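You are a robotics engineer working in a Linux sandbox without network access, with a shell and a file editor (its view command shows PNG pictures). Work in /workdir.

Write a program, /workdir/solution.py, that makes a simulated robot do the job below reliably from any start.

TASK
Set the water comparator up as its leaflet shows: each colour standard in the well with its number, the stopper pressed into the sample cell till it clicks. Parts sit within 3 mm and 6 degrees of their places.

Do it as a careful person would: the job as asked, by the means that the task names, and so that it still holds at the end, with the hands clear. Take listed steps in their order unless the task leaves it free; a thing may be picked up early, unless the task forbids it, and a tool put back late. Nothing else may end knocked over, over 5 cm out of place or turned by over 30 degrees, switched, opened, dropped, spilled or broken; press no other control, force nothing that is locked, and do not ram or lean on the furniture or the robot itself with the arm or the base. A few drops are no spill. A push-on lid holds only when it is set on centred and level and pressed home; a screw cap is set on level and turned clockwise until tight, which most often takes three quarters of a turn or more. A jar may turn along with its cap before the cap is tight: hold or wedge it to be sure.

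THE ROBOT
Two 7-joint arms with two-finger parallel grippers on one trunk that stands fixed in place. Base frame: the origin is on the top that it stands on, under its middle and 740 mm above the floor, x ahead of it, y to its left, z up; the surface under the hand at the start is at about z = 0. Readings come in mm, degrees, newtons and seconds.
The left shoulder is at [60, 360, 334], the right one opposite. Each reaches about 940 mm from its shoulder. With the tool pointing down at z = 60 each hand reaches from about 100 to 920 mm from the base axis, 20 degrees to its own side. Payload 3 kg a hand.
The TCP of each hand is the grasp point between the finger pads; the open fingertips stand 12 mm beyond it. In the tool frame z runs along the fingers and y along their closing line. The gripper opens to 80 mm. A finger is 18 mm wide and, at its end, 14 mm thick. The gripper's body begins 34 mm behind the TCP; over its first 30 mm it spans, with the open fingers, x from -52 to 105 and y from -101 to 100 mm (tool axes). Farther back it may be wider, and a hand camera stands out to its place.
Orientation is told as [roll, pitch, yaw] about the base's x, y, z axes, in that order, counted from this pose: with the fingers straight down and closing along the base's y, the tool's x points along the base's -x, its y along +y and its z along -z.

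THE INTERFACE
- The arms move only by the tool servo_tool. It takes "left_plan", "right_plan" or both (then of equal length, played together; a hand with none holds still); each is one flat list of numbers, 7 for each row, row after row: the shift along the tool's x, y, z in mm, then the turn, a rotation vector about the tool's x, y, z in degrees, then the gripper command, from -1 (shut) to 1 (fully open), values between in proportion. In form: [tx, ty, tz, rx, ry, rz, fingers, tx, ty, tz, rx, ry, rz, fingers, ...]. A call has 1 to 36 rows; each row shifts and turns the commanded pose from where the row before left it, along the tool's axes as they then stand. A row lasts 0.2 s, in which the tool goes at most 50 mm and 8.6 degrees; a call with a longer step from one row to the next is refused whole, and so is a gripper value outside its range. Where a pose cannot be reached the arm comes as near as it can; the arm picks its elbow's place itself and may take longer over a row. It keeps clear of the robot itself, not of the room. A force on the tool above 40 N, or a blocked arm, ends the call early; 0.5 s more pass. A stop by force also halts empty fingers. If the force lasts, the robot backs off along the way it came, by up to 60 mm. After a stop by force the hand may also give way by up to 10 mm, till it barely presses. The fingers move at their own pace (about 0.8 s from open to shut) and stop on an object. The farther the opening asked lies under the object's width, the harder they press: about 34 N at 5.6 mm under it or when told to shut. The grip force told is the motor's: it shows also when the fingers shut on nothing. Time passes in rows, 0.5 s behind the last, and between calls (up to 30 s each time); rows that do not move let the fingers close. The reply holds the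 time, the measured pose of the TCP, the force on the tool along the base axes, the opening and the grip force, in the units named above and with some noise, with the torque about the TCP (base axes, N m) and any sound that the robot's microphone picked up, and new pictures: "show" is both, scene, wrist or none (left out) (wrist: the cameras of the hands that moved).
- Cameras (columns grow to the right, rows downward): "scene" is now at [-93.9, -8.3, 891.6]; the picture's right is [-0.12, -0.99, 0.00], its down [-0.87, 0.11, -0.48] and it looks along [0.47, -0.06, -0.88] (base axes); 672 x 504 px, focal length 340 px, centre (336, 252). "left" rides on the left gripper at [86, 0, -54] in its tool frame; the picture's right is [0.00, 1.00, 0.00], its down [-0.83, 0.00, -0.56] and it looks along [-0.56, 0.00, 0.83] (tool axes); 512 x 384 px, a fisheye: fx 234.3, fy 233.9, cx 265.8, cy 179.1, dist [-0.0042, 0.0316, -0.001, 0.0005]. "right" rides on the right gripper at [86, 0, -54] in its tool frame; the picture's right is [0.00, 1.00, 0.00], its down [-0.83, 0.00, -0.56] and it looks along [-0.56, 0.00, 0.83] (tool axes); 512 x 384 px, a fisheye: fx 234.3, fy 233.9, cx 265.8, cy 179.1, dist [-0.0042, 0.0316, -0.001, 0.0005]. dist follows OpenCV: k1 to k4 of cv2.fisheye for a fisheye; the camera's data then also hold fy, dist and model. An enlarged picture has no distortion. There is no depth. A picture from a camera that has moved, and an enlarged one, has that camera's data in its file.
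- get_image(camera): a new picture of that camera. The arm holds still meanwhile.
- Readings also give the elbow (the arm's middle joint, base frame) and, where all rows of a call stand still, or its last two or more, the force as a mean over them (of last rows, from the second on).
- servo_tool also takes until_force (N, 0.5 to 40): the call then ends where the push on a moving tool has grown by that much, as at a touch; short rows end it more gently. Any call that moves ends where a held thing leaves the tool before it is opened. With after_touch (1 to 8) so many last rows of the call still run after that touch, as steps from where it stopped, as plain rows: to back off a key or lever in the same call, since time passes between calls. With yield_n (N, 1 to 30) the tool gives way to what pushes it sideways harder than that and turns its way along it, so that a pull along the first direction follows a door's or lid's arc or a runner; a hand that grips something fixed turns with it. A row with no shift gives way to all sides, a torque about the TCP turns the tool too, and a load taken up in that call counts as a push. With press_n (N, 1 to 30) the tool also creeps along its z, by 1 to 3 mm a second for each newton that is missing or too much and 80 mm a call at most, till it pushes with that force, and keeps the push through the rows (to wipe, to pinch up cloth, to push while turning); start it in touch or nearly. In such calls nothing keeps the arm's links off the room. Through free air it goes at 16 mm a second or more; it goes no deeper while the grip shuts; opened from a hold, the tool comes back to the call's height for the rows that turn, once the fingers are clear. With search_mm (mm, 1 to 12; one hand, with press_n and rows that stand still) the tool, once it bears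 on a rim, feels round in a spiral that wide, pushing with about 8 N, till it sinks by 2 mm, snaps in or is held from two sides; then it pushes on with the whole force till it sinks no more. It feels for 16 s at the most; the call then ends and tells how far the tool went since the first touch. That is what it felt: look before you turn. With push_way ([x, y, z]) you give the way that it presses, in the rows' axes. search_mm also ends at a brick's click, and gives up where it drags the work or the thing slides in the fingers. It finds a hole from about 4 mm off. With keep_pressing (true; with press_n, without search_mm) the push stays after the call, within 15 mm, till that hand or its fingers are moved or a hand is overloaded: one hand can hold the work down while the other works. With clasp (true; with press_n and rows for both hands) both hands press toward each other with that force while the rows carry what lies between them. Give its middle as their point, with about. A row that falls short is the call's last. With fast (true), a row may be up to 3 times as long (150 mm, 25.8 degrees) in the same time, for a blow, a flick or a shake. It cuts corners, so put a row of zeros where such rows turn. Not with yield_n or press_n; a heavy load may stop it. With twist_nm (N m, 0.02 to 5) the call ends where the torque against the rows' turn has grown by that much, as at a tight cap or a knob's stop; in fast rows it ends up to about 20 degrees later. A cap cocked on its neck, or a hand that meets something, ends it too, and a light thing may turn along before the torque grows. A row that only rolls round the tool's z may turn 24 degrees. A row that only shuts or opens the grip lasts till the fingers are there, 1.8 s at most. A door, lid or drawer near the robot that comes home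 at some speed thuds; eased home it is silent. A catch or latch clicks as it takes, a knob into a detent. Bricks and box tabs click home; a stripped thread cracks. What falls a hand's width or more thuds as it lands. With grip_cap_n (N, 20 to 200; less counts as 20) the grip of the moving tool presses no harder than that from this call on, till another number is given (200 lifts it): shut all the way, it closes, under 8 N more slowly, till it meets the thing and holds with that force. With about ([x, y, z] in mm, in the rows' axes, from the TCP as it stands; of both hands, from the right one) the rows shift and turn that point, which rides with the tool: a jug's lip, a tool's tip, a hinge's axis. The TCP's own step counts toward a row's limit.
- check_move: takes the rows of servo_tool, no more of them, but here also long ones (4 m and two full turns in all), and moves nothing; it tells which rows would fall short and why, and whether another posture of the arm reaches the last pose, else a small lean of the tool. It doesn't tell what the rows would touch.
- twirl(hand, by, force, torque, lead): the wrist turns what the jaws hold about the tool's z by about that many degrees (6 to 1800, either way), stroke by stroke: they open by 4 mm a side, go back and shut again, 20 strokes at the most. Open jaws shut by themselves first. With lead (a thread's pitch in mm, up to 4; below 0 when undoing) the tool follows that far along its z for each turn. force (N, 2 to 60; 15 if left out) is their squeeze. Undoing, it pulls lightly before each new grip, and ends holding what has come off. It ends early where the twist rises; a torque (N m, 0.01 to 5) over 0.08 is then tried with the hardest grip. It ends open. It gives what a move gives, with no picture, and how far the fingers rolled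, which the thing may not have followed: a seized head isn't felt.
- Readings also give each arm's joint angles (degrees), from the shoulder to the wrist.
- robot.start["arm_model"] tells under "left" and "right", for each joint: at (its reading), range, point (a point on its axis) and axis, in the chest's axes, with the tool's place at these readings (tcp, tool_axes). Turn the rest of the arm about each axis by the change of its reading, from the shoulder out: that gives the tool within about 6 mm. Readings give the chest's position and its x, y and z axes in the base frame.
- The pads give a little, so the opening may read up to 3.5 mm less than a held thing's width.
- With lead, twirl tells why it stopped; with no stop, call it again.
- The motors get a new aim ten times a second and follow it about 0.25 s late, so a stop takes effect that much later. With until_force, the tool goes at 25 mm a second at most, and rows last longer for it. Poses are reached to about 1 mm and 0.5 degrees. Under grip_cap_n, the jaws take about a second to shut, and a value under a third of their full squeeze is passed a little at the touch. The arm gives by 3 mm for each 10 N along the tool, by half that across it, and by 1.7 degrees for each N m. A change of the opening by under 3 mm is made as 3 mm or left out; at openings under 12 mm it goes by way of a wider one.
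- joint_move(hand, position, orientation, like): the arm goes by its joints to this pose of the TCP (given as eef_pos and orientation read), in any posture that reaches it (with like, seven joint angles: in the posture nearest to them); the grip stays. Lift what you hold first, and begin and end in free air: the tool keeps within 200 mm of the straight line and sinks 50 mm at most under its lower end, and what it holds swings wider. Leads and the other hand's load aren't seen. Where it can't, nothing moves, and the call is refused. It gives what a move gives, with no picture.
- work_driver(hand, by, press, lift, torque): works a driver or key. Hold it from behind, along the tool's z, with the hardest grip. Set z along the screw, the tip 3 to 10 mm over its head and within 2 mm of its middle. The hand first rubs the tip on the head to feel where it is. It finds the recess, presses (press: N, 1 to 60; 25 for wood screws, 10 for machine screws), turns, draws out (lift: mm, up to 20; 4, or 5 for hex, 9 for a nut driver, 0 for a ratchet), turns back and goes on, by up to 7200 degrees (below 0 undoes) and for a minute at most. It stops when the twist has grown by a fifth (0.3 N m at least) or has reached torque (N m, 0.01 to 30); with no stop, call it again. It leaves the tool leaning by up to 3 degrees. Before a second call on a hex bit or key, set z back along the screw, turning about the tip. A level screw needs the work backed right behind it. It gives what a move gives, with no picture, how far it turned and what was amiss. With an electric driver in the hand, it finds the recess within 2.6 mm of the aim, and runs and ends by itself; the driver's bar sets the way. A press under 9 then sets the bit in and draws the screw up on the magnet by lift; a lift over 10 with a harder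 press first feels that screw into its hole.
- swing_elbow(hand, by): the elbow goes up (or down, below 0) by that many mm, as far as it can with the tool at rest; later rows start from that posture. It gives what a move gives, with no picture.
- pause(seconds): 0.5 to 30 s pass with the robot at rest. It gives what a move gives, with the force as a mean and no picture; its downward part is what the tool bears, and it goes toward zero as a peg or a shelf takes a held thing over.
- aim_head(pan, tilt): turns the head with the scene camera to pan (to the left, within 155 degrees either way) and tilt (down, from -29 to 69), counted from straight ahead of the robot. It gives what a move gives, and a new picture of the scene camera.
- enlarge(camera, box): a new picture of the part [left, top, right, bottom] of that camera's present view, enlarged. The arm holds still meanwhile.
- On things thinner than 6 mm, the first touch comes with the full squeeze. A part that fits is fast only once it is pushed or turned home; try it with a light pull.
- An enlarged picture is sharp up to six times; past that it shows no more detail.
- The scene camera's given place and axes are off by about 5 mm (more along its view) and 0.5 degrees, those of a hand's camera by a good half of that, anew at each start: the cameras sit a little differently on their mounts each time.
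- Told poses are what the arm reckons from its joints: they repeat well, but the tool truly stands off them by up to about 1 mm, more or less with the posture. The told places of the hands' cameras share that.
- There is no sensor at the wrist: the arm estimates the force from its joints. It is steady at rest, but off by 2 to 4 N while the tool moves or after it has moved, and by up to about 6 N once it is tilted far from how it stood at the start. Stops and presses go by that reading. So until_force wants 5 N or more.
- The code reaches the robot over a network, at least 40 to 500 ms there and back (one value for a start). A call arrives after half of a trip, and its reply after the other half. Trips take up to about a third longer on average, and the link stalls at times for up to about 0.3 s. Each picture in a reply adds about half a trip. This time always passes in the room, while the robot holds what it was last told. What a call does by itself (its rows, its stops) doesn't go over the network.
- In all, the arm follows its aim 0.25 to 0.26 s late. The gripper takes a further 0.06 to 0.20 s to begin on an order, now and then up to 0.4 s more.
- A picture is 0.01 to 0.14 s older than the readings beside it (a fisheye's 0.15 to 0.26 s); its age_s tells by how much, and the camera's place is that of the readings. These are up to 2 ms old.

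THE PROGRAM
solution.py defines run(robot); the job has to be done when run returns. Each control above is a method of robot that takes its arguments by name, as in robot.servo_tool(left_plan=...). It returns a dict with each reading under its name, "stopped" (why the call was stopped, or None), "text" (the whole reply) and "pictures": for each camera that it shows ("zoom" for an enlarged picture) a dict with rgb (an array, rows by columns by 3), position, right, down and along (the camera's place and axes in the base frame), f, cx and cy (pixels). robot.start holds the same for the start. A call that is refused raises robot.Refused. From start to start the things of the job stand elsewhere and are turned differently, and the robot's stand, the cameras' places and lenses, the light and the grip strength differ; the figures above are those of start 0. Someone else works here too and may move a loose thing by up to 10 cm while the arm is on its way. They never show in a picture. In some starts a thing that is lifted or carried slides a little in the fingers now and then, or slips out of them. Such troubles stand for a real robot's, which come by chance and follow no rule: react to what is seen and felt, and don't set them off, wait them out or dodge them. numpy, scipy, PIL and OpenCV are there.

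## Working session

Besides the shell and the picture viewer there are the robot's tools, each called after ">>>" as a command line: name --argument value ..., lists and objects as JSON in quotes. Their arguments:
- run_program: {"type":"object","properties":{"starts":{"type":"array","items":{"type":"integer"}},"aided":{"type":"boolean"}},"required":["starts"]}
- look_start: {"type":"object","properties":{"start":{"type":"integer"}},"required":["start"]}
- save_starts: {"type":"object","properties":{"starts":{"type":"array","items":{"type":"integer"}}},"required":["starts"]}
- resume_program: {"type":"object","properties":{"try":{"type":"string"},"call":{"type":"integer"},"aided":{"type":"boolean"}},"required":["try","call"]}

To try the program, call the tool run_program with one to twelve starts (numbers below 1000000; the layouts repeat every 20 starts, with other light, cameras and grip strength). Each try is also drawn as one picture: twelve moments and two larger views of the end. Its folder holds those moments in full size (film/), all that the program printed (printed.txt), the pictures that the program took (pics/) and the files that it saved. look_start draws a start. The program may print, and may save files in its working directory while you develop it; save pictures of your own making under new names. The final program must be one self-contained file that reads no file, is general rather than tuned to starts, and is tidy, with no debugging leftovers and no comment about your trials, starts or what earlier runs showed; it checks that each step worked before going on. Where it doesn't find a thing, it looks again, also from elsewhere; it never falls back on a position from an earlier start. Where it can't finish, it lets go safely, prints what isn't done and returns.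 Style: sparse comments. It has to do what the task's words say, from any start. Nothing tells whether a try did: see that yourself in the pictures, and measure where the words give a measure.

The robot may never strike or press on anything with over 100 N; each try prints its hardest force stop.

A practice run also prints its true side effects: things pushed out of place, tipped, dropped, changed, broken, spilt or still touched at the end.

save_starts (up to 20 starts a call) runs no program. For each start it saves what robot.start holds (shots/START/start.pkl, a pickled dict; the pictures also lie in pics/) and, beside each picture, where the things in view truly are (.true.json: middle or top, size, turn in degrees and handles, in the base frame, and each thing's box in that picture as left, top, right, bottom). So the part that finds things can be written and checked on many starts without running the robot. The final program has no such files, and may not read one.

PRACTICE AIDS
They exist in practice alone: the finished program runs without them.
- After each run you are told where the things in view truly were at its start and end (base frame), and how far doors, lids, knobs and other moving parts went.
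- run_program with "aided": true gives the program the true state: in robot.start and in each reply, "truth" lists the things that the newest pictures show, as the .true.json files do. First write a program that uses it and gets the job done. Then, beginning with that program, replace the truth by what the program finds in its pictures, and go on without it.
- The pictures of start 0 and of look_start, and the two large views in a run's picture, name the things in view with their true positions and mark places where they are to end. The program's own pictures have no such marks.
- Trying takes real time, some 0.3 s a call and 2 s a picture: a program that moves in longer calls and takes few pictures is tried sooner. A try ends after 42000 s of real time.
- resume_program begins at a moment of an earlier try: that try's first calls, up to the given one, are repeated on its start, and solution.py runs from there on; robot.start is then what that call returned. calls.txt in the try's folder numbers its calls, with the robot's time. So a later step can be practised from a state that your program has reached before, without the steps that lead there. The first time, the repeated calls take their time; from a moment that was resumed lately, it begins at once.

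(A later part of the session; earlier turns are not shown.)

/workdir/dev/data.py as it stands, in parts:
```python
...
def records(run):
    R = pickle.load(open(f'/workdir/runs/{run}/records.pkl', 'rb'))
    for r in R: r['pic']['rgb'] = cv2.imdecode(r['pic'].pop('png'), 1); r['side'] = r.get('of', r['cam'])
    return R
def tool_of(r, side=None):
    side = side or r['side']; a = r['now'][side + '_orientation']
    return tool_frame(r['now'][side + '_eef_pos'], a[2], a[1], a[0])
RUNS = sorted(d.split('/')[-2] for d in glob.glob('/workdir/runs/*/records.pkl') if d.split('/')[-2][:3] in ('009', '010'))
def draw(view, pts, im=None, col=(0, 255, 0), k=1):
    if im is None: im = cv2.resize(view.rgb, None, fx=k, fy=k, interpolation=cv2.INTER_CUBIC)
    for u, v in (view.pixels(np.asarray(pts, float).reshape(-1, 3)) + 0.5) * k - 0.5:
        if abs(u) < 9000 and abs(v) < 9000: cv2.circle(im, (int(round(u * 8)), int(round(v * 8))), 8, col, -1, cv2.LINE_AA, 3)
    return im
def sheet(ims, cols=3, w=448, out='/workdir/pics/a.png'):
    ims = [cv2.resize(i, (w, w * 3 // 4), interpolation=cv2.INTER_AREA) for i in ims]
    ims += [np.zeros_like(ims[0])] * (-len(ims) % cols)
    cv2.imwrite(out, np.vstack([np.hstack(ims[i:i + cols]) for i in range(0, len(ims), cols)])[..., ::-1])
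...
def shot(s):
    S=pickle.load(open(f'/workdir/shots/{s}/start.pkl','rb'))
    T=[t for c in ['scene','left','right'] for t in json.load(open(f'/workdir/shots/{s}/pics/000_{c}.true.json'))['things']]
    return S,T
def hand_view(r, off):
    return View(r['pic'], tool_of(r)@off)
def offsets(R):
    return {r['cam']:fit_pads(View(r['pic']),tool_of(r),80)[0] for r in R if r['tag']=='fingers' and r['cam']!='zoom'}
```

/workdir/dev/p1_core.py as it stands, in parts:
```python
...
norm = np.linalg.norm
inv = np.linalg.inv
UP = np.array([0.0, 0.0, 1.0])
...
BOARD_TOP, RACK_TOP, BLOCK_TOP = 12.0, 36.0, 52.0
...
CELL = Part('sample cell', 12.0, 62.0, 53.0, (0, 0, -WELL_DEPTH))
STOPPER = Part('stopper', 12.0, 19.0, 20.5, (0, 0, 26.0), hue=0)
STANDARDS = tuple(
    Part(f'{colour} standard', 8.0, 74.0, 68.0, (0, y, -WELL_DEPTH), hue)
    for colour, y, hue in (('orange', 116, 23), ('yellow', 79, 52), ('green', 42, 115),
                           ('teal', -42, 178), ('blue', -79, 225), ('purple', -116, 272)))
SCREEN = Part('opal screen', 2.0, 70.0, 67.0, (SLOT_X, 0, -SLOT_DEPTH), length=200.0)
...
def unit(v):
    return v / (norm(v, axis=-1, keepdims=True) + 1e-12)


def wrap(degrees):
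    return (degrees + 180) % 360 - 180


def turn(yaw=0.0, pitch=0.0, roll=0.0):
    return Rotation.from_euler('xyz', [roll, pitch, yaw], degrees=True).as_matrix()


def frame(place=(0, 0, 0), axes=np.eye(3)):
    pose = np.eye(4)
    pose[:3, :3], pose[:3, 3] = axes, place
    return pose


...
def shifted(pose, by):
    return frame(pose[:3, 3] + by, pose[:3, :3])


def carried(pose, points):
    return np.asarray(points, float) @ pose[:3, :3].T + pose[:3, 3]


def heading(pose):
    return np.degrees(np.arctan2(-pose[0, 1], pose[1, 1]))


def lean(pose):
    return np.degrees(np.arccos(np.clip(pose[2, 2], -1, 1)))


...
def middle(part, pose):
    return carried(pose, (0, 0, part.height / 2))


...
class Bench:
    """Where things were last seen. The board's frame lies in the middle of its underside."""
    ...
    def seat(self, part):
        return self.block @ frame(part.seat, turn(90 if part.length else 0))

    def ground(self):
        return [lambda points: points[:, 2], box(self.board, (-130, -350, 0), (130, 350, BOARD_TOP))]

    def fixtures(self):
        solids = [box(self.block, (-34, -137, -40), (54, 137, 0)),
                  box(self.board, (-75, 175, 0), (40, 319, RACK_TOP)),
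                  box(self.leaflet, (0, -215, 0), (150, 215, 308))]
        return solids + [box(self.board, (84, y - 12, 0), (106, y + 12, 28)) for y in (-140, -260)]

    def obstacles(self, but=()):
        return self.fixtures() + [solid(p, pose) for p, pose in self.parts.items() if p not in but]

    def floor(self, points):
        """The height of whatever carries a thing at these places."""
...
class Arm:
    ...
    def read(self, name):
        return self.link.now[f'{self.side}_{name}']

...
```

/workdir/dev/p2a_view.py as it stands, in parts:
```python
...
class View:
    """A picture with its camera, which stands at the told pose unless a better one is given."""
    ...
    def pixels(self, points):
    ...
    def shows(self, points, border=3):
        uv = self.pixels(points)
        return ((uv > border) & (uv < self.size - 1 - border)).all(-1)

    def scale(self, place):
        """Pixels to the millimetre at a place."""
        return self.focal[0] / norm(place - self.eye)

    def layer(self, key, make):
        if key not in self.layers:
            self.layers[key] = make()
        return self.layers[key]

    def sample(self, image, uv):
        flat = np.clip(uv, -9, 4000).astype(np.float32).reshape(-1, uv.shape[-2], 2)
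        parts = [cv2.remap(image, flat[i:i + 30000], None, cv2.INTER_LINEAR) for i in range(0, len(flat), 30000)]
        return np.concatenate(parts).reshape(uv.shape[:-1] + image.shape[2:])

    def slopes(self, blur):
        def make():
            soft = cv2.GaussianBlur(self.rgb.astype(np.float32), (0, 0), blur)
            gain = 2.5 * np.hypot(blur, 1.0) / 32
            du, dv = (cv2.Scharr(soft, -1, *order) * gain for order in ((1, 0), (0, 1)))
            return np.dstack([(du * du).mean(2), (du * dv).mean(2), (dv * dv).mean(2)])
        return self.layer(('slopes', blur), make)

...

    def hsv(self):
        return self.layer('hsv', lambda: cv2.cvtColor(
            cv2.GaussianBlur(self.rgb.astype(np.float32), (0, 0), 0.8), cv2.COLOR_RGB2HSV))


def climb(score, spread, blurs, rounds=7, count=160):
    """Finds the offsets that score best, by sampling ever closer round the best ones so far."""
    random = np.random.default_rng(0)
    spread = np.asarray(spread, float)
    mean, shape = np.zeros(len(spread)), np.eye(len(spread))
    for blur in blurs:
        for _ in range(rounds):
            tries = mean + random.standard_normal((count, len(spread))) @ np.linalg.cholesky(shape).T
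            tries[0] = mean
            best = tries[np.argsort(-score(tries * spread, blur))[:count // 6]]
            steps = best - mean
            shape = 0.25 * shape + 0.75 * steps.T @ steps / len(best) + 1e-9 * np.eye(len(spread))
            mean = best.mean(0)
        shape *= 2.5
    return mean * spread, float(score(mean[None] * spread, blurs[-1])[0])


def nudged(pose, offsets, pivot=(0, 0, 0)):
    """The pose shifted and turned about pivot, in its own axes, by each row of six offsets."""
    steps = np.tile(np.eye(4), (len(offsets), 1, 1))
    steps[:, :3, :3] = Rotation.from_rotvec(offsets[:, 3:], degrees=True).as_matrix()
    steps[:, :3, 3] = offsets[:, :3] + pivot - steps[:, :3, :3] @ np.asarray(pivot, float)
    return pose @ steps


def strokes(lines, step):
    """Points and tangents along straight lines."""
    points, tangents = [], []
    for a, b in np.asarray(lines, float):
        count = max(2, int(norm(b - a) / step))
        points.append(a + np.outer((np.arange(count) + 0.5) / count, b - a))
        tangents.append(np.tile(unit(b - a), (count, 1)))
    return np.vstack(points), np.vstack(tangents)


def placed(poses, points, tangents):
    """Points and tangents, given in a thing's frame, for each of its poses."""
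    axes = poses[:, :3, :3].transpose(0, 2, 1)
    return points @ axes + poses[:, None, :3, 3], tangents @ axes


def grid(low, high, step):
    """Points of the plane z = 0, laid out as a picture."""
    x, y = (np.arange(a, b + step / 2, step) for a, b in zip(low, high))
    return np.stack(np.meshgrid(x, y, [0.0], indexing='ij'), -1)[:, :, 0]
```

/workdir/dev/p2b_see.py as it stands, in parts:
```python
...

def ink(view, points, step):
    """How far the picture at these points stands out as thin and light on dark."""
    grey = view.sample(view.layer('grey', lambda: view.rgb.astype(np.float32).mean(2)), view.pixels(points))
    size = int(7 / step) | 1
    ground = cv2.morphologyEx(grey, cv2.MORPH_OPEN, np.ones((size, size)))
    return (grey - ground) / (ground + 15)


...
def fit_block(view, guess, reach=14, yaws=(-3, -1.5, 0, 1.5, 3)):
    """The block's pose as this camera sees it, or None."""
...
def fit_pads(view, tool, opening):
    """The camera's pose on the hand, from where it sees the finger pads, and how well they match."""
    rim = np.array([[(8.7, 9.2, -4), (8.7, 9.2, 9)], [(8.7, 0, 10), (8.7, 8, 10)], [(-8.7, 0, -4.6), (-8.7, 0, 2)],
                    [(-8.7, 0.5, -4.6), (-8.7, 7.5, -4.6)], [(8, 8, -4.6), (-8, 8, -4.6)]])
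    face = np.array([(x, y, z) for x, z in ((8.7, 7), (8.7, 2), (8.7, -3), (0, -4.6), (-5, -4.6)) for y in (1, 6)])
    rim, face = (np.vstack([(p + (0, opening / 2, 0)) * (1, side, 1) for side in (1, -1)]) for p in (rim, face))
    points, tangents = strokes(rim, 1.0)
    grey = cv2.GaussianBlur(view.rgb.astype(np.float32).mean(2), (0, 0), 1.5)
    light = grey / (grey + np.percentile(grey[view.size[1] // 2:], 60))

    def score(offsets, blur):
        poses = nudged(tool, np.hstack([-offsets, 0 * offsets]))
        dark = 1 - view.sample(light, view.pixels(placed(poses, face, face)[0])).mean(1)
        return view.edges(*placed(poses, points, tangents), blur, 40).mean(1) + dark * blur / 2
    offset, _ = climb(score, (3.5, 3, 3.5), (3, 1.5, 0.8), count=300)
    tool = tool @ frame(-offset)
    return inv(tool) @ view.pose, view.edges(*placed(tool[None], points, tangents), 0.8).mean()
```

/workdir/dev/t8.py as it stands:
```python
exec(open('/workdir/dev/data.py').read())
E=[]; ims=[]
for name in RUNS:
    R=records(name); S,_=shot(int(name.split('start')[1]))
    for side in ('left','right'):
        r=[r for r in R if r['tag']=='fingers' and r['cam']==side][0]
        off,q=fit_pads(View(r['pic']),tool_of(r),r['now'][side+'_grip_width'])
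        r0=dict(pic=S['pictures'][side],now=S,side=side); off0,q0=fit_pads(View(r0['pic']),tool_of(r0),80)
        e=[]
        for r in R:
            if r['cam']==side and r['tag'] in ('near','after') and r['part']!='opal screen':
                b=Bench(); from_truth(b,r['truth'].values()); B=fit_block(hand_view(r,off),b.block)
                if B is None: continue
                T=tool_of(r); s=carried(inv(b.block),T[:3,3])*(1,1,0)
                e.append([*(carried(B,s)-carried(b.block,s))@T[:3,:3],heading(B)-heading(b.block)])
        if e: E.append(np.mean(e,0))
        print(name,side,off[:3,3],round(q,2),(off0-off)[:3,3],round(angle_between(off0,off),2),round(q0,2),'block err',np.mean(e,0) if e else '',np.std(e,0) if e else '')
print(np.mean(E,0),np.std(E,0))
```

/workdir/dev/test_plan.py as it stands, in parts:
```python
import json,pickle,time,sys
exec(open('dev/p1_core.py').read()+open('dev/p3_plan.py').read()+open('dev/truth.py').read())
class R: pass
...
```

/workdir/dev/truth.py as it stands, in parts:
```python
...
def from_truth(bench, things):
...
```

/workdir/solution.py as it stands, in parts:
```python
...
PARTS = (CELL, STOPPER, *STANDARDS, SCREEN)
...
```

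```bash
cd /workdir; python3 - <<'E'
s=open('dev/p1_core.py').read()
s=s.replace("""(('orange', 116, 23), ('yellow', 79, 52), ('green', 42, 115),
                           ('teal', -42, 178), ('blue', -79, 225), ('purple', -116, 272)))""","""(('orange', 116, 21), ('yellow', 79, 47), ('green', 42, 114),
                           ('teal', -42, 178), ('blue', -79, 227), ('purple', -116, 276)))""").replace("hue=0)","hue=3)")
s=s.replace('''    def ground(self):''','''    def sockets(self, part):
        """The poses in which a part can stand in a holder or a hole."""
        if part is SCREEN:
            return [self.board @ frame((95, -200, BOARD_TOP), turn(90)), self.seat(part)]
        if part not in STANDARDS:
            return [self.seat(part)]
        holes = [self.board @ frame((x, y, BOARD_TOP)) for x in (-55, 20) for y in (199, 247, 295)]
        return holes + [self.seat(standard) for standard in STANDARDS]

    def ground(self):''')
open('dev/p1_core.py','w').write(s)

s=open('dev/p2a_view.py').read()
s=s.replace('''            soft = cv2.GaussianBlur(self.rgb.astype(np.float32), (0, 0), blur)
            gain = 2.5 * np.hypot(blur, 1.0) / 32
            du, dv = (cv2.Scharr(soft, -1, *order) * gain for order in ((1, 0), (0, 1)))
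            return np.dstack([(du * du).mean(2), (du * dv).mean(2), (dv * dv).mean(2)])
''','''            if blur > 1:
                return cv2.GaussianBlur(self.slopes(1), (0, 0), np.sqrt(blur * blur - 1)) * blur
            soft = cv2.GaussianBlur(self.rgb.astype(np.float32), (0, 0), 0.8)
            du, dv = (cv2.Scharr(soft, -1, *order) / 10 for order in ((1, 0), (0, 1)))
            return np.dstack([(du * du).mean(2), (du * dv).mean(2), (dv * dv).mean(2)])
''')
a=s.index('    def hsv(self):'); b=s.index('def climb')
s=s[:a]+'''    def tint(self, points, hue, width=13.0, depth=0.4):
        """How well the colour at each point matches the hue, from 0 to 1. None stands for white."""
        def make():
            soft = cv2.GaussianBlur(self.rgb.astype(np.float32), (0, 0), 1)
            shade, rich, bright = cv2.split(cv2.cvtColor(soft, cv2.COLOR_RGB2HSV))
            if hue is None:
                return np.clip((0.3 - rich) / 0.12, 0, 1) * np.clip((bright - 50) / 30, 0, 1)
            near = np.exp(-(wrap(shade - hue) / width) ** 4)
            return near * np.clip((rich / depth - 0.7) * 2, 0, 1) * np.clip((bright - 20) / 25, 0, 1)
        return self.sample(self.layer(('tint', hue), make), self.pixels(points))


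def top_view(views, low, high, step):
    """Pictures from one eye, later ones over earlier ones, as one that looks straight down."""
    points, eye = grid(low, high, step), views[0].eye
    rgb = np.zeros(points.shape, np.float32)
    for view in views:
        uv = view.pixels(points)
        share = np.clip(np.minimum(uv, view.size - 1 - uv).min(-1, keepdims=True) / 12, 0, 1)
        rgb += share * (view.sample(view.rgb, uv) - rgb)
    cy, cx = (eye[:2] - low) / step + 0.5
    return View(dict(rgb=rgb, f=eye[2] / step, cx=cx, cy=cy), frame(eye, turn(90, 0, 180)))


'''+s[b:]
open('dev/p2a_view.py','w').write(s)

s=open('dev/p2b_see.py').read()
s=s.replace("(3, 1.5, 0.8), count=300","(4, 2, 1), count=300").replace("+ dark * blur / 2","+ dark * (blur - 0.6) / 2").replace("tangents), 0.8).mean()","tangents), 1).mean()")
s=s.replace('''def ink(view''','''def find_board(view):
    """The blue board with the dark block and the pale rack on it, roughly, or None."""
    x, y = np.moveaxis(grid((-160, -380), (160, 380), 5)[..., :2], -1, 0)
    board = (abs(x) < 130) & (abs(y) < 350)
    covered = ((abs(x + 30) < 44) & (abs(y) < 137)) | ((abs(x + 15) < 58) & (abs(y - 250) < 72))
    model = (board & ~covered).astype(np.float32)
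    best, found = 0.4, None
    for yaw in range(-45, 46, 3):
        pose = frame((380, 0, 0), turn(yaw))
        blue = view.tint(carried(pose, grid((-460, -780), (460, 780), 5) + BOARD_TOP * UP), 208, 25, 0.2)
        _, fit, _, (v, u) = cv2.minMaxLoc(cv2.matchTemplate(blue, model, cv2.TM_CCOEFF_NORMED))
        if fit > best:
            best, found = fit, pose @ frame((5 * u - 300, 5 * v - 400, 0))
    return found


def fit_panel(view, guess, corners, spread, blurs):
    """Slides and turns a rectangle on the table till its edges lie on edges of the picture."""
    points, tangents = strokes(list(zip(corners, np.roll(corners, 1, 0))), 10)
    level = frame(guess[:3, 3])

    def poses(offsets):
        return nudged(level, offsets @ np.eye(6)[[0, 1, 5]]) @ inv(level) @ guess
    offset, fit = climb(lambda o, blur: view.edges(*placed(poses(o), points, tangents), blur).mean(1),
                        spread, blurs, count=400)
    return poses(offset[None])[0], fit


def fit_board(view, guess):
    corners = [(x, y, BOARD_TOP) for x, y in ((-130, -350), (-130, 350), (130, 350), (130, -350))]
    return fit_panel(view, guess, corners, (5, 6, 1.5), (5, 2, 1))[0]


def fit_leaflet(view, board):
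    """The leaflet leans behind the board; its frame lies in the middle of its lower edge."""
    corners = [(0, -210, 0), (0, 210, 0), (0, 210, 303), (0, -210, 303)]
    fits = [fit_panel(view, board @ frame((170, y, 0), turn(0, 29)), corners, (20, 30, 4), (3, 1.5, 1))
            for y in (-120, -60, 0, 60, 120)]
    pose, fit = max(fits, key=lambda f: f[1])
    return pose if fit > 0.3 else None


def ink(view''')
s+='''

# ---------------------------------------------------------------- parts

ALWAYS, FROM_ABOVE, FROM_BELOW = (-2, 2), (0.1, 2), (-2, -0.1)


def arc(height, radius, start, end):
    a = np.radians(np.linspace(start, end, max(3, int(radius * (end - start) / 130)) + 1))
    points = np.column_stack([radius * np.cos(a), radius * np.sin(a), np.full_like(a, height)])
    return list(zip(points, points[1:]))


def flanks(low, high, radius):
    return [[(0, y, low), (0, y, high)] for y in (-radius, radius)]


@lru_cache(None)
def outline(part):
    """Edges of a part whose x faces the camera: points, tangents and the sines of the elevations that show them."""
    if part is SCREEN:
        top, foot = ([(2, y, z) for y in (-100, 100)] for z in (70, 0))
        groups = [([top, foot], ALWAYS), (np.array([top]) * (-1, 1, 1), FROM_ABOVE)]
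        groups += [(list(zip(top, foot)), ALWAYS)] * 2 + [([[(2, y, 70), (-2, y, 70)] for y in (-100, 100)], ALWAYS)] * 6
    elif part is CELL:
        groups = [(flanks(0, 62, 12) + arc(62, 12, -90, 90) + arc(0, 12, -90, 90) + arc(42, 12.2, -80, 80)
                   + arc(44.5, 12.2, -80, 80) + arc(3.5, 8.7, -80, 80), ALWAYS),
                  (arc(62, 12, 90, 270) + arc(62, 9.2, 0, 360) + arc(3.5, 8.7, 100, 260), FROM_ABOVE),
                  (arc(0, 12, 90, 270), FROM_BELOW)]
    elif part is STOPPER:
        groups = [(flanks(8, 18, 12.2) + arc(8, 12, -90, 90) + arc(19, 11.5, -90, 90), ALWAYS),
                  (arc(18.7, 11.6, 90, 270), FROM_ABOVE), (arc(0, 9, -50, 50), (-2, 0.9)),
                  (flanks(0, 8, 9.3), (-0.7, 0.5)), (arc(0, 9, 90, 270), FROM_BELOW), (arc(8, 12, 90, 270), (-2, -0.9))]
    else:
        groups = [(flanks(0, 73, 8) + [line for z in (0, 50, 61, 73.5) for line in arc(z, 8, -80, 80)], ALWAYS),
                  (arc(73.6, 7.6, 90, 270) * 2, FROM_ABOVE), (arc(0, 8, 90, 270), FROM_BELOW)]
    drawn = [(*strokes(lines, 4 if part is SCREEN else 2.5), shown) for lines, shown in groups]
    return (np.vstack([d[0] for d in drawn]), np.vstack([d[1] for d in drawn]),
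            np.vstack([np.tile(d[2], (len(d[0]), 1)) for d in drawn]))


@lru_cache(None)
def paint(part):
    """Points on and beside a part whose x faces the camera, and whether each should show its colour."""
    if part is SCREEN:
        inside = [(2, y, z) for y in range(-90, 91, 20) for z in (8, 35, 62)]
        beside = [(2, y, z) for y in (-105, 105) for z in (5, 20, 35, 50)]
    elif part is STOPPER:
        inside = [(r * c, r * s, z) for z, r in ((2, 9), (10, 11), (17, 11), (19, 5))
                  for c, s in ((0.7, -0.7), (1, 0), (0.7, 0.7))]
        beside = [(0, y, z) for y in (-15, 15) for z in (4, 10, 16)]
    else:
        inside = [(6.5, y, z) for y in (-4.5, 4.5) for z in (4, 13, 22, 30, 38, 46, 64, 67, 70, 73)]
        beside = [(0, y, z) for y in (-11, 11) for z in (10, 30, 45, 68)] + [(7.5, y, z) for y in (-3, 3) for z in (53, 58)]
    return np.array(inside + beside, float), np.arange(len(inside + beside)) < len(inside)


def facing(part, poses, eye):
    """The poses turned about the part's axis, as far as that leaves it the same, so that x faces the eye."""
    feet, axes = poses[:, :3, 3], poses[:, :3, 2]
    side = unit(np.cross(axes, eye - feet))
    if part.length:
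        side = poses[:, :3, 0] * np.where((side * poses[:, :3, 0]).sum(1, keepdims=True) < 0, -1, 1)
    turned = poses.copy()
    turned[:, :3, 0], turned[:, :3, 1] = np.cross(side, axes), side
    return turned


def in_sight(view, points, solids):
    steps = np.concatenate([np.arange(1, 40, 2.5), np.arange(40, 130, 4)])
    rays = points[:, None] + unit(view.eye - points)[:, None] * steps[:, None]
    free = view.shows(points)
    for distance in solids:
        free &= distance(rays.reshape(-1, 3)).reshape(len(points), -1).min(1) > -0.5
    return free


def scorer(view, part, guess=None, solids=(), every=1):
    """A function that tells how well the picture shows the part at each of some poses, up to about 1."""
    points, tangents, shown = (a[::every] for a in outline(part))
    spots, inside = paint(part)
    seen, lit = np.ones(len(points)), np.ones(len(spots))
    if guess is not None:
        pose = facing(part, guess[None], view.eye)[0]
        seen, lit = (in_sight(view, carried(pose, p), solids) for p in (points, spots))

    def share(values, weights, least):
        return (values * weights).sum(-1) / np.maximum(weights.sum(-1), least)

    def score(poses, blur):
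        poses = facing(part, poses, view.eye)
        lead = poses if guess is None else guess[None]
        rise = (unit(view.eye - lead[:, :3, 3] - lead[:, :3, 2] * part.height / 2) * lead[:, :3, 2]).sum(1)[:, None]
        edges = view.edges(*placed(poses, points, tangents), blur, 8 if part is CELL else 15)
        fit = share(edges, seen * ((rise > shown[:, 0]) & (rise < shown[:, 1])), 0.4 * len(points))
        if part is CELL:
            return fit * 1.5
        tint = view.tint(placed(poses, spots, spots)[0], part.hue)
        return fit + 0.5 * share(tint, lit * inside, 0.4 * inside.sum()) - 0.3 * share(tint, lit * ~inside, 1)
    return score


def fit_part(views, part, guess, ways, solids=(), pivot=None, stiffness=0.0):
    """The best pose near the guess and its score. Each way is a likely shift and turn, in base axes."""
    scores = [scorer(view, part, guess, solids) for view in views]
    pivot = frame(middle(part, guess) if pivot is None else pivot)
    ways = np.asarray(ways, float)
    loose = norm(ways[:, :3], axis=1).max() * max(view.scale(pivot[:3, 3]) for view in views)

    def poses(amounts):
        return nudged(pivot, amounts @ ways) @ inv(pivot) @ guess

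    def score(amounts, blur):
        return np.mean([s(poses(amounts), blur) for s in scores], 0) - stiffness * (amounts ** 2).sum(1)
    blurs = [blur for blur in (6, 3.5) if blur < loose / 1.5] + [2, 1]
    amounts, fit = climb(score, np.ones(len(ways)), blurs, rounds=len(ways) + 2, count=60 * len(ways))
    return poses(amounts[None])[0], fit


def on_floor(part, pose, reach):
    """The ways in which a part that rests like this can be off."""
    ways = np.diag([reach, reach, 0, 0, 0, 0])[:2]
    if part.length or 45 < lean(pose) < 135:
        ways = np.vstack([ways, [0, 0, 0, 0, 0, reach * (0.4 if part.length else 3 if part is STOPPER else 1.5)]])
    return ways


def postures(part):
    """The poses in which a part can rest with its middle over the origin."""
    half = frame((0, 0, -part.height / 2))
    if part.length:
        return [frame(part.radius * UP, turn(yaw, 0, 90)) @ half for yaw in range(0, 180, 5)]
    lying = [frame(part.radius * UP, turn(yaw, 90)) @ half for yaw in range(0, 360, 30 if part is STOPPER else 12)]
    return [frame()] + lying + [frame(part.height * UP, turn(0, 180))] * (part is STOPPER)


def candidates(view, part, places, count):
    """The likeliest resting poses of a part over these places, no two of them alike."""
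    score, blur = scorer(view, part, every=3), np.clip(round(2 * view.scale(places.mean(0))), 2, 4)
    found = []
    for rest in postures(part):
        core = places + middle(part, rest)
        if part is CELL:
            energy = view.sample(view.slopes(4 * blur), view.pixels(core))
            worth = energy[:, 0] + energy[:, 2] > 60
        else:
            worth = view.tint(places + carried(rest, (0, 0, 0.45 * part.height)), part.hue) > 0.2
        if worth.any():
            poses = np.tile(rest, (worth.sum(), 1, 1))
            poses[:, :3, 3] += places[worth]
            fits = np.concatenate([score(poses[i:i + 4000], blur) for i in range(0, len(poses), 4000)])
            found += [(fits[i], poses[i]) for i in np.argsort(-fits)[:40]]
    kept = []
    for _, pose in sorted(found, key=lambda f: -f[0]):
        if all(norm(middle(part, pose) - middle(part, k)) > 12 or pose[:3, 2] @ k[:3, 2] < 0.6 for k in kept):
            kept.append(pose)
            if len(kept) == count:
                break
    return kept
'''
open('dev/p2b_see.py','w').write(s)
s=open('dev/p2a_view.py').read()
s=s.replace("count = max(2, int(norm(b - a) / step))","count = max(1, int(norm(b - a) / step))")
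open('dev/p2a_view.py','w').write(s)
E
cat > dev/t12.py <<'E'
exec(open('/workdir/dev/data.py').read())
for s in range(20):
    S,T=shot(s); b=Bench(); from_truth(b,T); v=View(S['pictures']['scene']); t0=time.time()
    B=find_board(v); t1=time.time()
    if B is None: print(s,'none'); continue
    L=fit_leaflet(v,B)
    print(s,(B-b.board)[:2,3],round(heading(B)),'leaflet',None if L is None or b.leaflet is None else ((L-b.leaflet)[:2,3],round(heading(L)-heading(b.leaflet),1)),round(t1-t0,1),round(time.time()-t1,1))
E
python3 dev/t12.py; python3 dev/t8.py | cut -c1-130 | tail -6
```

```text
0 [506.77 150.21] -36 leaflet None 0.2 0.7
1 [438.83 261.96] -21 leaflet (array([473.03, 645.55]), np.float64(2.7)) 0.2 0.6
2 [321.73 350.37] -3 leaflet (array([357.05, 614.23]), np.float64(14.9)) 0.1 0.6
3 [459.45 259.2 ] -27 leaflet None 0.1 0.6
4 [319.38 355.43] -3 leaflet (array([391.66, 477.28]), np.float64(-9.1)) 0.1 0.6
5 [449.45 196.96] -24 leaflet None 0.1 0.6
6 [496.31 252.65] -42 leaflet None 0.1 0.6
7 [506.76   6.57] -45 leaflet None 0.1 0.6
8 [-6.68  7.09] -3 leaflet (array([0.12, 2.3 ]), np.float64(-0.9)) 0.1 0.6
9 [484.43 171.86] -33 leaflet None 0.1 0.6
10 [323.56 285.32] -3 leaflet (array([243.57, -48.22]), np.float64(-9.9)) 0.1 0.6
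11 [-2.  0.] 0 leaflet (array([-2.64, -2.6 ]), np.float64(-0.1)) 0.1 0.6
12 [407.21 277.97] -18 leaflet (array([261.77,  39.36]), np.float64(-7.5)) 0.1 0.6
13 [425.98  90.66] -30 leaflet (array([ 224.51, -314.41]), np.float64(-9.1)) 0.1 0.6
14 [3. 0.] 0 leaflet (array([ 7.11, -0.65]), np.float64(-0.9)) 0.1 0.6
15 [-2.  0.] 0 leaflet (array([ 3.72, -1.37]), np.float64(-0.2)) 0.1 0.6
16 [ 3. -5.] 0 leaflet (array([ 5.57, -9.09]), np.float64(-0.0)) 0.1 0.6
17 [-12.  15.] 0 leaflet (array([-10.65,  11.53]), np.float64(-0.7)) 0.1 0.6
18 [391.94 245.74] -12 leaflet (array([254.31, -23.34]), np.float64(-9.3)) 0.1 0.6
19 [3. 5.] 0 leaflet (array([9.61, 2.7 ]), np.float64(-0.4)) 0.1 0.6
010_start4 right [ 87.07  -1.1  -56.93] 0.77 [0.09 0.05 0.02] 0.04 0.73 block err  
010_start5 left [ 82.88  -1.56 -50.51] 0.83 [ 0.17 -0.01  0.04] 0.07 0.81 block err [-0.43  0.67  1.22  0.07] [0.1  0.11 0.14 0.02
010_start5 right [ 84.02   1.72 -52.15] 0.78 [-0.17  0.27  0.09] 0.03 0.71 block err [-0.13 -0.88  0.86 -0.08] [0.16 0.19 0.34 0.0
010_start6 left [ 88.53  -0.36 -53.79] 0.82 [ 0.04  0.08 -0.08] 0.07 0.83 block err [ 0.48 -0.29  1.1   0.04] [0.42 0.32 0.32 0.06
010_start6 right [ 86.88   1.9  -57.64] 0.77 [-0.08  0.23 -0.18] 0.15 0.61 block err [-0.05  0.48  0.13  0.46] [0.1  0.08 0.06 0. 
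[-0.31  0.02  0.64  0.04] [0.44 0.46 0.29 0.22]
```

```bash
cd /workdir; cat > dev/t13.py <<'E'
exec(open('/workdir/dev/data.py').read())
ims=[]
for s in (0,2,6,7):
    S,T=shot(s); v=View(S['pictures']['scene']); P=(grid((-80,-780),(840,780),4)+12*UP)[::-1,::-1]
    ims.append(np.vstack([v.sample(v.rgb,v.pixels(P)),np.dstack([v.tint(P,208,25,0.2)*255]*3).astype(np.uint8)]))
cv2.imwrite('pics/a.png',np.hstack(ims)[...,::-1])
E
python3 dev/t13.py
```

```text
(no output)
```

View /workdir/pics/a.png

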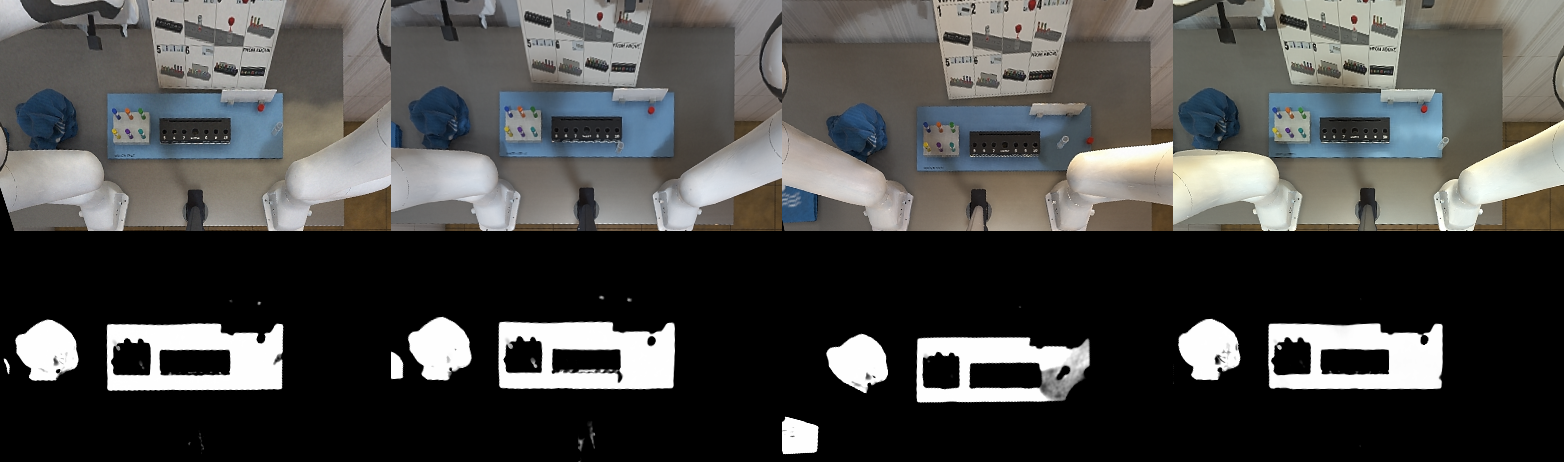

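```bash
cd /workdir; python3 - <<'E'
s=open('dev/p2b_see.py').read()
s=s.replace("""    best, found = 0.4, None
    for yaw in range(-45""","""    best, found = 0.45 * model.size * model.var(), None
    for yaw in range(-45""").replace("cv2.matchTemplate(blue, model, cv2.TM_CCOEFF_NORMED)","cv2.matchTemplate(blue, model, cv2.TM_CCOEFF)")
open('dev/p2b_see.py','w').write(s)
E
python3 dev/t12.py | sed 's/np.float64//; s/array//' | tr '\n' '|'
cat >> dev/data.py <<'E'
def mosaic(R,i=0):
    views=[View(r['pic']) for r in R[i:i+4]]; b=Bench(); from_truth(b,R[i]['truth'].values()); c=b.board[:2,3]
    return top_view(views,c-(260,540),c+(190,540),1/1.3), b
E
cat > dev/t14.py <<'E'
exec(open('/workdir/dev/data.py').read())
for name in RUNS:
    R=records(name); t0=time.time(); v,b=mosaic(R); B=fit_board(v,find_board(View(R[0]['pic'])))
    K=fit_block(v,B@frame((-43,0,52)),110,range(-30,31,3)); K=fit_block(v,K)
    print(name,(B-b.board)[:2,3],round(heading(B),1),(K-b.block)[:3,3],round(heading(K),1),round(time.time()-t0,1))
    v.pose=b.block@inv(K)@v.pose; B=fit_board(v,b.board); print('   board',(B-b.board)[:2,3],round(heading(B),1))
    P=carried(b.board,grid((-250,-520),(130,520),4).reshape(-1,3)); P[:,2]=b.floor(P)
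    for part in (CELL,STOPPER,STANDARDS[3],STANDARDS[4],SCREEN):
        t0=time.time(); T=b.parts[part]; solids=b.ground()+b.fixtures()[:2]
        if part in (CELL,STOPPER): C=candidates(v,part,P,6)
        elif part is SCREEN: C=b.sockets(part)
        else: C=b.sockets(part)[:6]+candidates(v,part,P,3)
        t1=time.time()
        F=sorted([fit_part([v],part,c,on_floor(part,c,3),solids) for c in C],key=lambda f:-f[1])
        print('  ',part.name[:8],*[f"{f:.2f}:{norm(middle(part,p)-middle(part,T)):.1f}/{lean(p):.0f}" for p,f in F[:5]],round(t1-t0,1),round(time.time()-t1,1))
E
echo; python3 dev/t14.py
```

```text
0 [-7.  5.] 0 leaflet (([-0.61,  1.9 ]), (-0.2)) 0.2 0.8|1 [-7. 15.] 0 leaflet (([-8.88, 15.04]), (-2.3)) 0.2 0.7|2 [-2.  0.] 0 leaflet (([ 4.1, -2. ]), (0.1)) 0.1 0.8|3 [3. 5.] 0 leaflet (([4.49, 5.76]), (-0.7)) 0.2 0.8|4 [-2.  5.] 0 leaflet (([2.71, 0.66]), (-0.9)) 0.2 0.7|5 [-7.  5.] 0 leaflet (([-5.21,  8.2 ]), (-2.7)) 0.2 0.7|6 [-7. -5.] 0 leaflet (([-4.68, -5.55]), (0.1)) 0.1 0.7|7 [-7.  5.] 0 leaflet (([-2.07,  3.12]), (0.1)) 0.2 0.7|8 [-7.  5.] 0 leaflet (([0.13, 2.29]), (-0.9)) 0.2 0.7|9 [-2.  0.] 0 leaflet (([ 8.74, -3.85]), (-1.0)) 0.1 0.7|10 [-7.  5.] 0 leaflet (([-1.24,  6.5 ]), (-0.2)) 0.1 0.7|11 [-2.  0.] 0 leaflet (([-2.64, -2.6 ]), (-0.1)) 0.1 0.7|12 [-2. 10.] 0 leaflet (([3.7 , 7.28]), (-0.8)) 0.1 0.7|13 [-7. 10.] 0 leaflet (([ 4.67, 11.29]), (0.2)) 0.1 0.6|14 [3. 0.] 0 leaflet (([ 7.11, -0.65]), (-0.9)) 0.1 0.6|15 [-2.  0.] 0 leaflet (([ 3.72, -1.37]), (-0.2)) 0.1 0.6|16 [ 3. -5.] 0 leaflet (([ 5.57, -9.09]), (-0.0)) 0.1 0.6|17 [-12.  15.] 0 leaflet (([-10.65,  11.53]), (-0.7)) 0.1 0.6|18 [-2. 10.] 0 leaflet (([5.9 , 7.93]), (0.4)) 0.1 0.6|19 [3. 5.] 0 leaflet (([9.61, 2.7 ]), (-0.4)) 0.1 0.6|
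009_start1 [-9.15 13.74] -0.1 [-5.06 10.64 -2.  ] -0.0 1.1
   board [-2.13  2.85] 0.3
   sample c 1.16:0.8/0 0.59:204.4/0 0.51:32.5/90 0.44:381.2/0 0.41:426.3/0 4.4 0.2
   stopper 1.14:0.8/0 1.05:3.1/180 0.95:3.0/90 0.95:3.0/90 0.95:3.1/90 0.1 0.1
   teal sta 0.90:0.7/0 0.69:26.9/0 0.69:26.8/0 0.58:90.2/0 0.57:96.5/0 0.1 0.2
   blue sta 0.98:1.1/0 0.76:31.2/90 0.73:28.3/0 0.58:47.2/0 0.57:74.3/0 0.2 0.2
   opal scr 1.17:1.3/0 0.42:235.8/0 0.0 0.1
009_start3 [2.2  9.81] -0.1 [ 8.5   4.69 -8.27] -0.1 1.0
   board [-0.4   0.74] 0.0
   sample c 1.01:0.4/0 0.52:526.3/90 0.50:527.0/0 0.49:157.9/0 0.46:509.3/90 4.2 0.2
   stopper 1.12:1.2/0 1.02:4.3/180 0.98:2.5/90 0.97:2.6/90 0.97:2.6/90 0.1 0.1
   teal sta 0.82:0.9/0 0.64:96.0/0 0.63:26.6/0 0.63:48.5/0 0.54:89.7/0 0.1 0.2
   blue sta 0.89:1.4/0 0.66:28.0/0 0.66:27.9/0 0.64:74.7/0 0.63:88.3/0 0.1 0.2
   opal scr 1.22:1.1/0 0.22:234.6/0 0.0 0.1
010_start10 [-5.02  7.8 ] 0.1 [-4.26  5.22  0.18] 0.0 1.1
   board [-0.85  2.55] 0.1
   sample c 1.04:0.6/0 0.59:148.5/0 0.56:509.1/90 0.45:420.8/0 0.40:427.7/0 3.9 0.2
   stopper 1.13:1.3/0 1.06:3.6/180 0.95:2.8/90 0.95:3.0/90 0.94:2.9/90 0.1 0.2
   teal sta 0.91:0.6/0 0.66:27.6/0 0.66:27.6/0 0.60:90.2/0 0.58:96.7/0 0.1 0.2
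   blue sta 0.99:0.8/0 0.86:32.8/90 0.73:29.5/0 0.60:47.5/0 0.58:74.7/0 0.1 0.2
   opal scr 1.11:0.5/0 0.42:233.8/0 0.0 0.1
010_start16 [ 0.29 -6.98] 0.1 [ 1.46 -7.4  -0.89] -0.0 1.1
   board [-0.75  0.43] 0.1
   sample c 1.00:0.3/0 0.61:114.8/0 0.55:44.8/90 0.52:481.8/0 0.40:530.6/0 4.0 0.2
   stopper 1.15:1.6/0 1.09:5.1/180 0.97:2.1/90 0.97:2.1/90 0.97:2.1/90 0.1 0.1
   teal sta 0.91:0.3/0 0.71:26.7/0 0.70:26.7/0 0.62:89.1/0 0.60:95.6/0 0.1 0.2
   blue sta 0.94:0.7/0 0.70:28.6/0 0.69:28.8/0 0.62:48.2/0 0.60:74.8/0 0.2 0.2
   opal scr 1.22:0.4/0 0.43:234.1/0 0.0 0.1
010_start2 [-2.11 -1.  ] -0.1 [-1.6  -0.65 -0.14] -0.2 1.0
   board [-0.44 -0.23] 0.1
   sample c 1.00:0.2/0 0.66:423.9/90 0.60:175.5/0 0.53:421.2/0 0.50:329.2/0 3.3 0.1
   stopper 1.10:1.9/0 1.05:4.8/180 0.96:2.2/90 0.96:2.1/90 0.95:2.1/90 0.1 0.1
   teal sta 0.83:0.5/0 0.62:27.0/0 0.62:95.7/0 0.61:89.6/0 0.59:48.6/0 0.1 0.2
   blue sta 1.04:0.4/0 0.85:31.0/90 0.76:28.7/0 0.62:74.6/0 0.61:48.2/0 0.1 0.2
   opal scr 1.23:0.4/0 0.34:228.3/0 0.0 0.1
010_start4 [-2.48  1.64] -0.3 [-1.95  1.67  0.66] -0.4 0.8
   board [-0.84  0.31] 0.1
   sample c 0.96:0.2/0 0.59:28.0/90 0.56:345.4/90 0.55:106.8/0 0.47:516.3/0 3.4 0.1
   stopper 1.08:0.6/0 0.97:4.6/180 0.90:2.9/90 0.90:2.9/90 0.84:2.3/90 0.1 0.1
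   teal sta 0.84:1.0/0 0.65:26.5/0 0.60:48.0/0 0.60:95.8/0 0.54:122.4/0 0.1 0.1
   blue sta 0.90:0.7/0 0.71:30.7/90 0.65:28.2/0 0.60:88.7/0 0.60:74.7/0 0.1 0.2
   opal scr 1.20:0.8/0 0.42:233.9/0 0.0 0.1
010_start5 [-4.69  3.81] 0.0 [-6.    2.73  4.95] -0.0 0.9
   board [-1.26  2.47] 0.1
   sample c 1.03:0.1/0 0.63:78.7/0 0.52:392.8/0 0.50:384.4/0 0.46:437.2/0 3.2 0.1
   stopper 1.17:0.7/0 1.08:3.3/180 0.96:2.7/90 0.96:2.7/90 0.96:2.8/90 0.1 0.1
   teal sta 0.88:0.6/0 0.66:27.2/0 0.66:27.2/0 0.59:90.2/0 0.58:96.7/0 0.1 0.2
   blue sta 1.00:1.0/0 0.85:31.8/90 0.73:28.9/0 0.59:47.0/0 0.58:23.3/90 0.1 0.2
   opal scr 1.19:1.0/0 0.40:232.9/0 0.0 0.1
010_start6 [-9.   -7.46] 0.4 [-7.25 -5.32 -0.42] 0.2 1.0
   board [-1.61 -1.98] 0.2
   sample c 1.17:0.3/0 0.74:28.2/90 0.56:39.6/90 0.44:468.0/0 0.44:514.8/0 3.8 0.2
   stopper 0.30:584.6/0 0.29:19.5/90 0.28:584.9/180 0.21:20.4/90 0.21:584.3/90 0.1 0.1
   teal sta 0.79:1.0/0 0.63:95.6/0 0.62:25.7/0 0.58:48.0/0 0.55:88.7/0 0.1 0.2
   blue sta 0.86:0.5/0 0.67:29.1/90 0.67:27.1/0 0.67:27.2/0 0.63:74.7/0 0.1 0.2
   opal scr 0.93:0.1/0 0.40:234.6/0 0.0 0.1
```

```bash
cd /workdir
python3 - <<'E'
s=open('dev/p2b_see.py').read()
s=s.replace("""        return fit + 0.5 * share(tint, lit * inside, 0.4 * inside.sum()) - 0.3 * share(tint, lit * ~inside, 1)""",
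"""        coloured = share(tint, lit * inside, 0.4 * inside.sum())
        return fit * (0.5 + 0.5 * coloured) + 0.5 * coloured - 0.3 * share(tint, lit * ~inside, 1)""")
open('dev/p2b_see.py','w').write(s)
E
cat > dev/t15.py <<'E'
exec(open('/workdir/dev/data.py').read())
from collections import defaultdict
rng=np.random.default_rng(1); D=defaultdict(list); ims=[]
for name in RUNS:
    R=records(name); M=offsets(R)
    for r in R:
        if r['cam'] not in M or r['tag'] not in ('hover','over','near','after'): continue
        part=[p for p in PARTS if p.name==r['part']][0]; b=Bench(); from_truth(b,r['truth'].values()); T=b.parts[part]
        v=hand_view(r,M[r['cam']]); tool=tool_of(r); kind=part.name.split()[-1]
        if r['tag'] in ('hover','after'):
            if norm((T-tool)[:2,3])>30 and part is not SCREEN: continue
            g=shifted(T,np.append(rng.uniform(-6,6,2),0))
            P,f=fit_part([v],part,g,on_floor(part,g,4),b.ground()+b.obstacles(but=(part,CELL) if part is STOPPER else (part,)))
            e=(middle(part,P)-middle(part,T))@tool[:3,:3]
        else:
            if part is SCREEN or r['now'][r['cam']+'_grip_width']<2: continue
            g=frame(T[:3,3]+tool[:3,:3]@(rng.uniform(-2,2,3)*(1,0,1))); X,Y,Z=tool[:3,:3].T; o=np.zeros(3)
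            P,f=fit_part([v],part,g,[[*X*2,*o],[*Z*2,*o],[*o,*Y*2],[*Y*.4,*o],[*o,*X*.5]],(),tool[:3,3],0.002)
            e=(P[:3,3]-T[:3,3])@tool[:3,:3]
        D[kind,r['tag']].append([*e,lean(P),f])
        if norm(e)>2.5 or f<0.6:
            print(name,r['tag'],part.name,e,round(f,2)); ims.append(draw(v,carried(facing(part,P[None],v.eye)[0],outline(part)[0])))
for k in sorted(D): a=np.array(D[k]); print(k,len(a),np.median(a,0),1.48*np.median(abs(a-np.median(a,0)),0),a[:,4].min().round(2))
if ims: sheet(ims[:12],4,480)
E
python3 dev/t15.py
```

```text
009_start1 over stopper [-3.38 -0.29  2.39] 1.03
009_start1 near stopper [-2.64 -0.58  2.03] 1.02
009_start1 near teal standard [-2.38  0.25  3.01] 0.85
009_start1 over blue standard [-0.85  0.2   2.41] 0.98
009_start1 near blue standard [-2.02  0.04  2.57] 0.99
009_start1 hover purple standard [-1.18 -0.22 -0.25] 0.47
009_start1 over purple standard [-2.07  0.85  3.7 ] 0.7
009_start1 near purple standard [-1.43 -0.36  3.1 ] 0.84
009_start3 hover stopper [-15.54   6.77  -0.04] 0.0
009_start3 over stopper [-2.88 -0.32  2.03] 0.99
009_start3 near stopper [ 2.03 -0.16 -3.3 ] 0.94
009_start3 over orange standard [-2.4   0.3   0.98] 0.96
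009_start3 over yellow standard [-2.78  0.23  0.91] 0.96
009_start3 near yellow standard [-2.64  0.29  1.38] 0.95
009_start3 over teal standard [-1.98  0.56  1.72] 0.76
009_start3 near teal standard [-2.06  0.5   1.7 ] 0.83
009_start3 over blue standard [-2.   -0.36  1.58] 0.92
009_start3 near blue standard [-2.46  0.06  1.73] 0.96
009_start3 hover purple standard [-2.03 -0.2  -0.94] 0.55
009_start3 over purple standard [-2.61  0.2   2.83] 0.55
009_start3 near purple standard [-1.84 -0.23  2.92] 0.6
009_start3 after opal screen [-0.21 -1.41  0.01] 0.32
010_start10 hover stopper [-2.1  -5.34 -0.02] 0.01
010_start10 near stopper [-1.8  -0.2   2.15] 0.86
010_start16 over sample cell [-5.01  0.09  4.65] 0.77
010_start16 near sample cell [-3.98  0.03  3.79] 0.81
010_start16 hover stopper [-5.   -0.44 -1.07] 0.7
010_start16 over stopper [-2.17 -0.17  2.15] 1.03
010_start16 near stopper [-3.94 -0.31  2.29] 1.01
010_start2 over sample cell [-2.94  0.04  3.2 ] 0.72
010_start2 near sample cell [-1.58  0.99  2.29] 0.85
010_start2 hover stopper [-1.08 -0.88  0.01] 0.51
010_start2 over stopper [-2.49  0.03  2.19] 0.99
010_start2 near stopper [-1.96  0.2   1.55] 0.97
010_start2 near green standard [-0.63 -0.51  2.61] 0.75
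010_start2 near teal standard [-1.17 -0.04  2.57] 0.63
010_start2 over blue standard [-0.58  0.26  2.84] 0.95
010_start2 hover purple standard [-0.7  -0.37 -0.15] 0.47
010_start2 over purple standard [-0.25 -0.09  2.5 ] 0.66
010_start4 over sample cell [-3.92  0.68  4.68] 0.74
010_start4 near sample cell [-1.91  1.01  2.38] 0.85
010_start4 over stopper [-2.23  0.24  1.28] 0.99
010_start4 near stopper [-2.68  0.39  2.45] 0.98
010_start5 over sample cell [-0.98  0.86  2.23] 0.86
010_start5 near sample cell [-2.57  0.88  3.21] 0.84
010_start5 over green standard [-0.88 -1.33  2.16] 0.92
010_start5 over teal standard [-1.58 -1.24  3.32] 0.81
010_start5 near teal standard [-2.14 -1.38  3.57] 0.82
010_start5 over blue standard [-1.76 -1.24  1.93] 0.89
010_start5 near blue standard [-1.83 -0.88  2.5 ] 0.88
010_start5 over purple standard [-3.34 -0.32  3.83] 0.6
010_start5 near purple standard [-7.25 -0.53  3.6 ] 0.6
010_start5 hover opal screen [ 2.71  0.2  -0.01] 1.01
010_start6 over sample cell [-1.59 -0.16  3.16] 0.97
010_start6 over stopper [-3.51 -1.31  4.51] 0.88
010_start6 near stopper [-3.2  -1.13  4.64] 0.89
010_start6 hover green standard [ 0.02 -0.16  0.  ] 0.59
010_start6 over teal standard [-0.59 -0.31  2.88] 1.03
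010_start6 near teal standard [-0.97 -0.71  3.41] 0.98
010_start6 over blue standard [-0.12 -0.91  2.33] 1.02
010_start6 near blue standard [-1.36 -0.97  3.08] 1.03
010_start6 over purple standard [-0.89 -0.95  4.28] 0.79
('cell', 'after') 8 [ 0.41 -0.11 -0.    0.    1.15] [0.5  0.34 0.   0.   0.1 ] 0.94
('cell', 'hover') 9 [-0.12  0.03  0.    0.    0.97] [0.6  0.56 0.01 0.   0.1 ] 0.88
('cell', 'near') 8 [-1.26 -0.01  2.32  0.66  0.85] [0.91 0.6  1.6  0.35 0.09] 0.76
('cell', 'over') 8 [-1.7   0.07  2.69  1.01  0.83] [1.44 0.35 2.74 0.88 0.12] 0.72
('screen', 'after') 5 [-0.21 -0.13  0.    0.    0.91] [1.35 1.89 0.   0.   0.25] 0.32
('screen', 'hover') 5 [-0.41  0.2  -0.    0.    1.03] [0.91 0.63 0.01 0.   0.05] 1.0
('standard', 'after') 31 [-0.09 -0.12  0.    0.    1.05] [0.57 0.48 0.   0.   0.12] 0.67
('standard', 'hover') 32 [-0.66 -0.21 -0.    0.    0.77] [0.61 0.43 0.01 0.   0.24] 0.47
('standard', 'near') 31 [-1.15 -0.11  1.73  1.33  0.95] [0.94 0.59 1.15 0.83 0.11] 0.6
('standard', 'over') 31 [-0.85  0.03  1.86  1.13  0.95] [0.88 0.51 0.81 1.03 0.12] 0.55
('stopper', 'after') 6 [-0.11 -0.3  -0.    0.    1.04] [1.1  0.46 0.   0.   0.08] 0.81
('stopper', 'hover') 8 [-1.32 -0.49 -0.    0.    0.79] [1.42 1.05 0.02 0.   0.4 ] 0.0
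('stopper', 'near') 8 [-2.3  -0.18  2.09  1.16  0.96] [1.04 0.58 0.67 0.95 0.08] 0.86
('stopper', 'over') 8 [-2.36 -0.07  2.09  1.2   0.99] [1.14 0.35 0.78 0.87 0.06] 0.86
```

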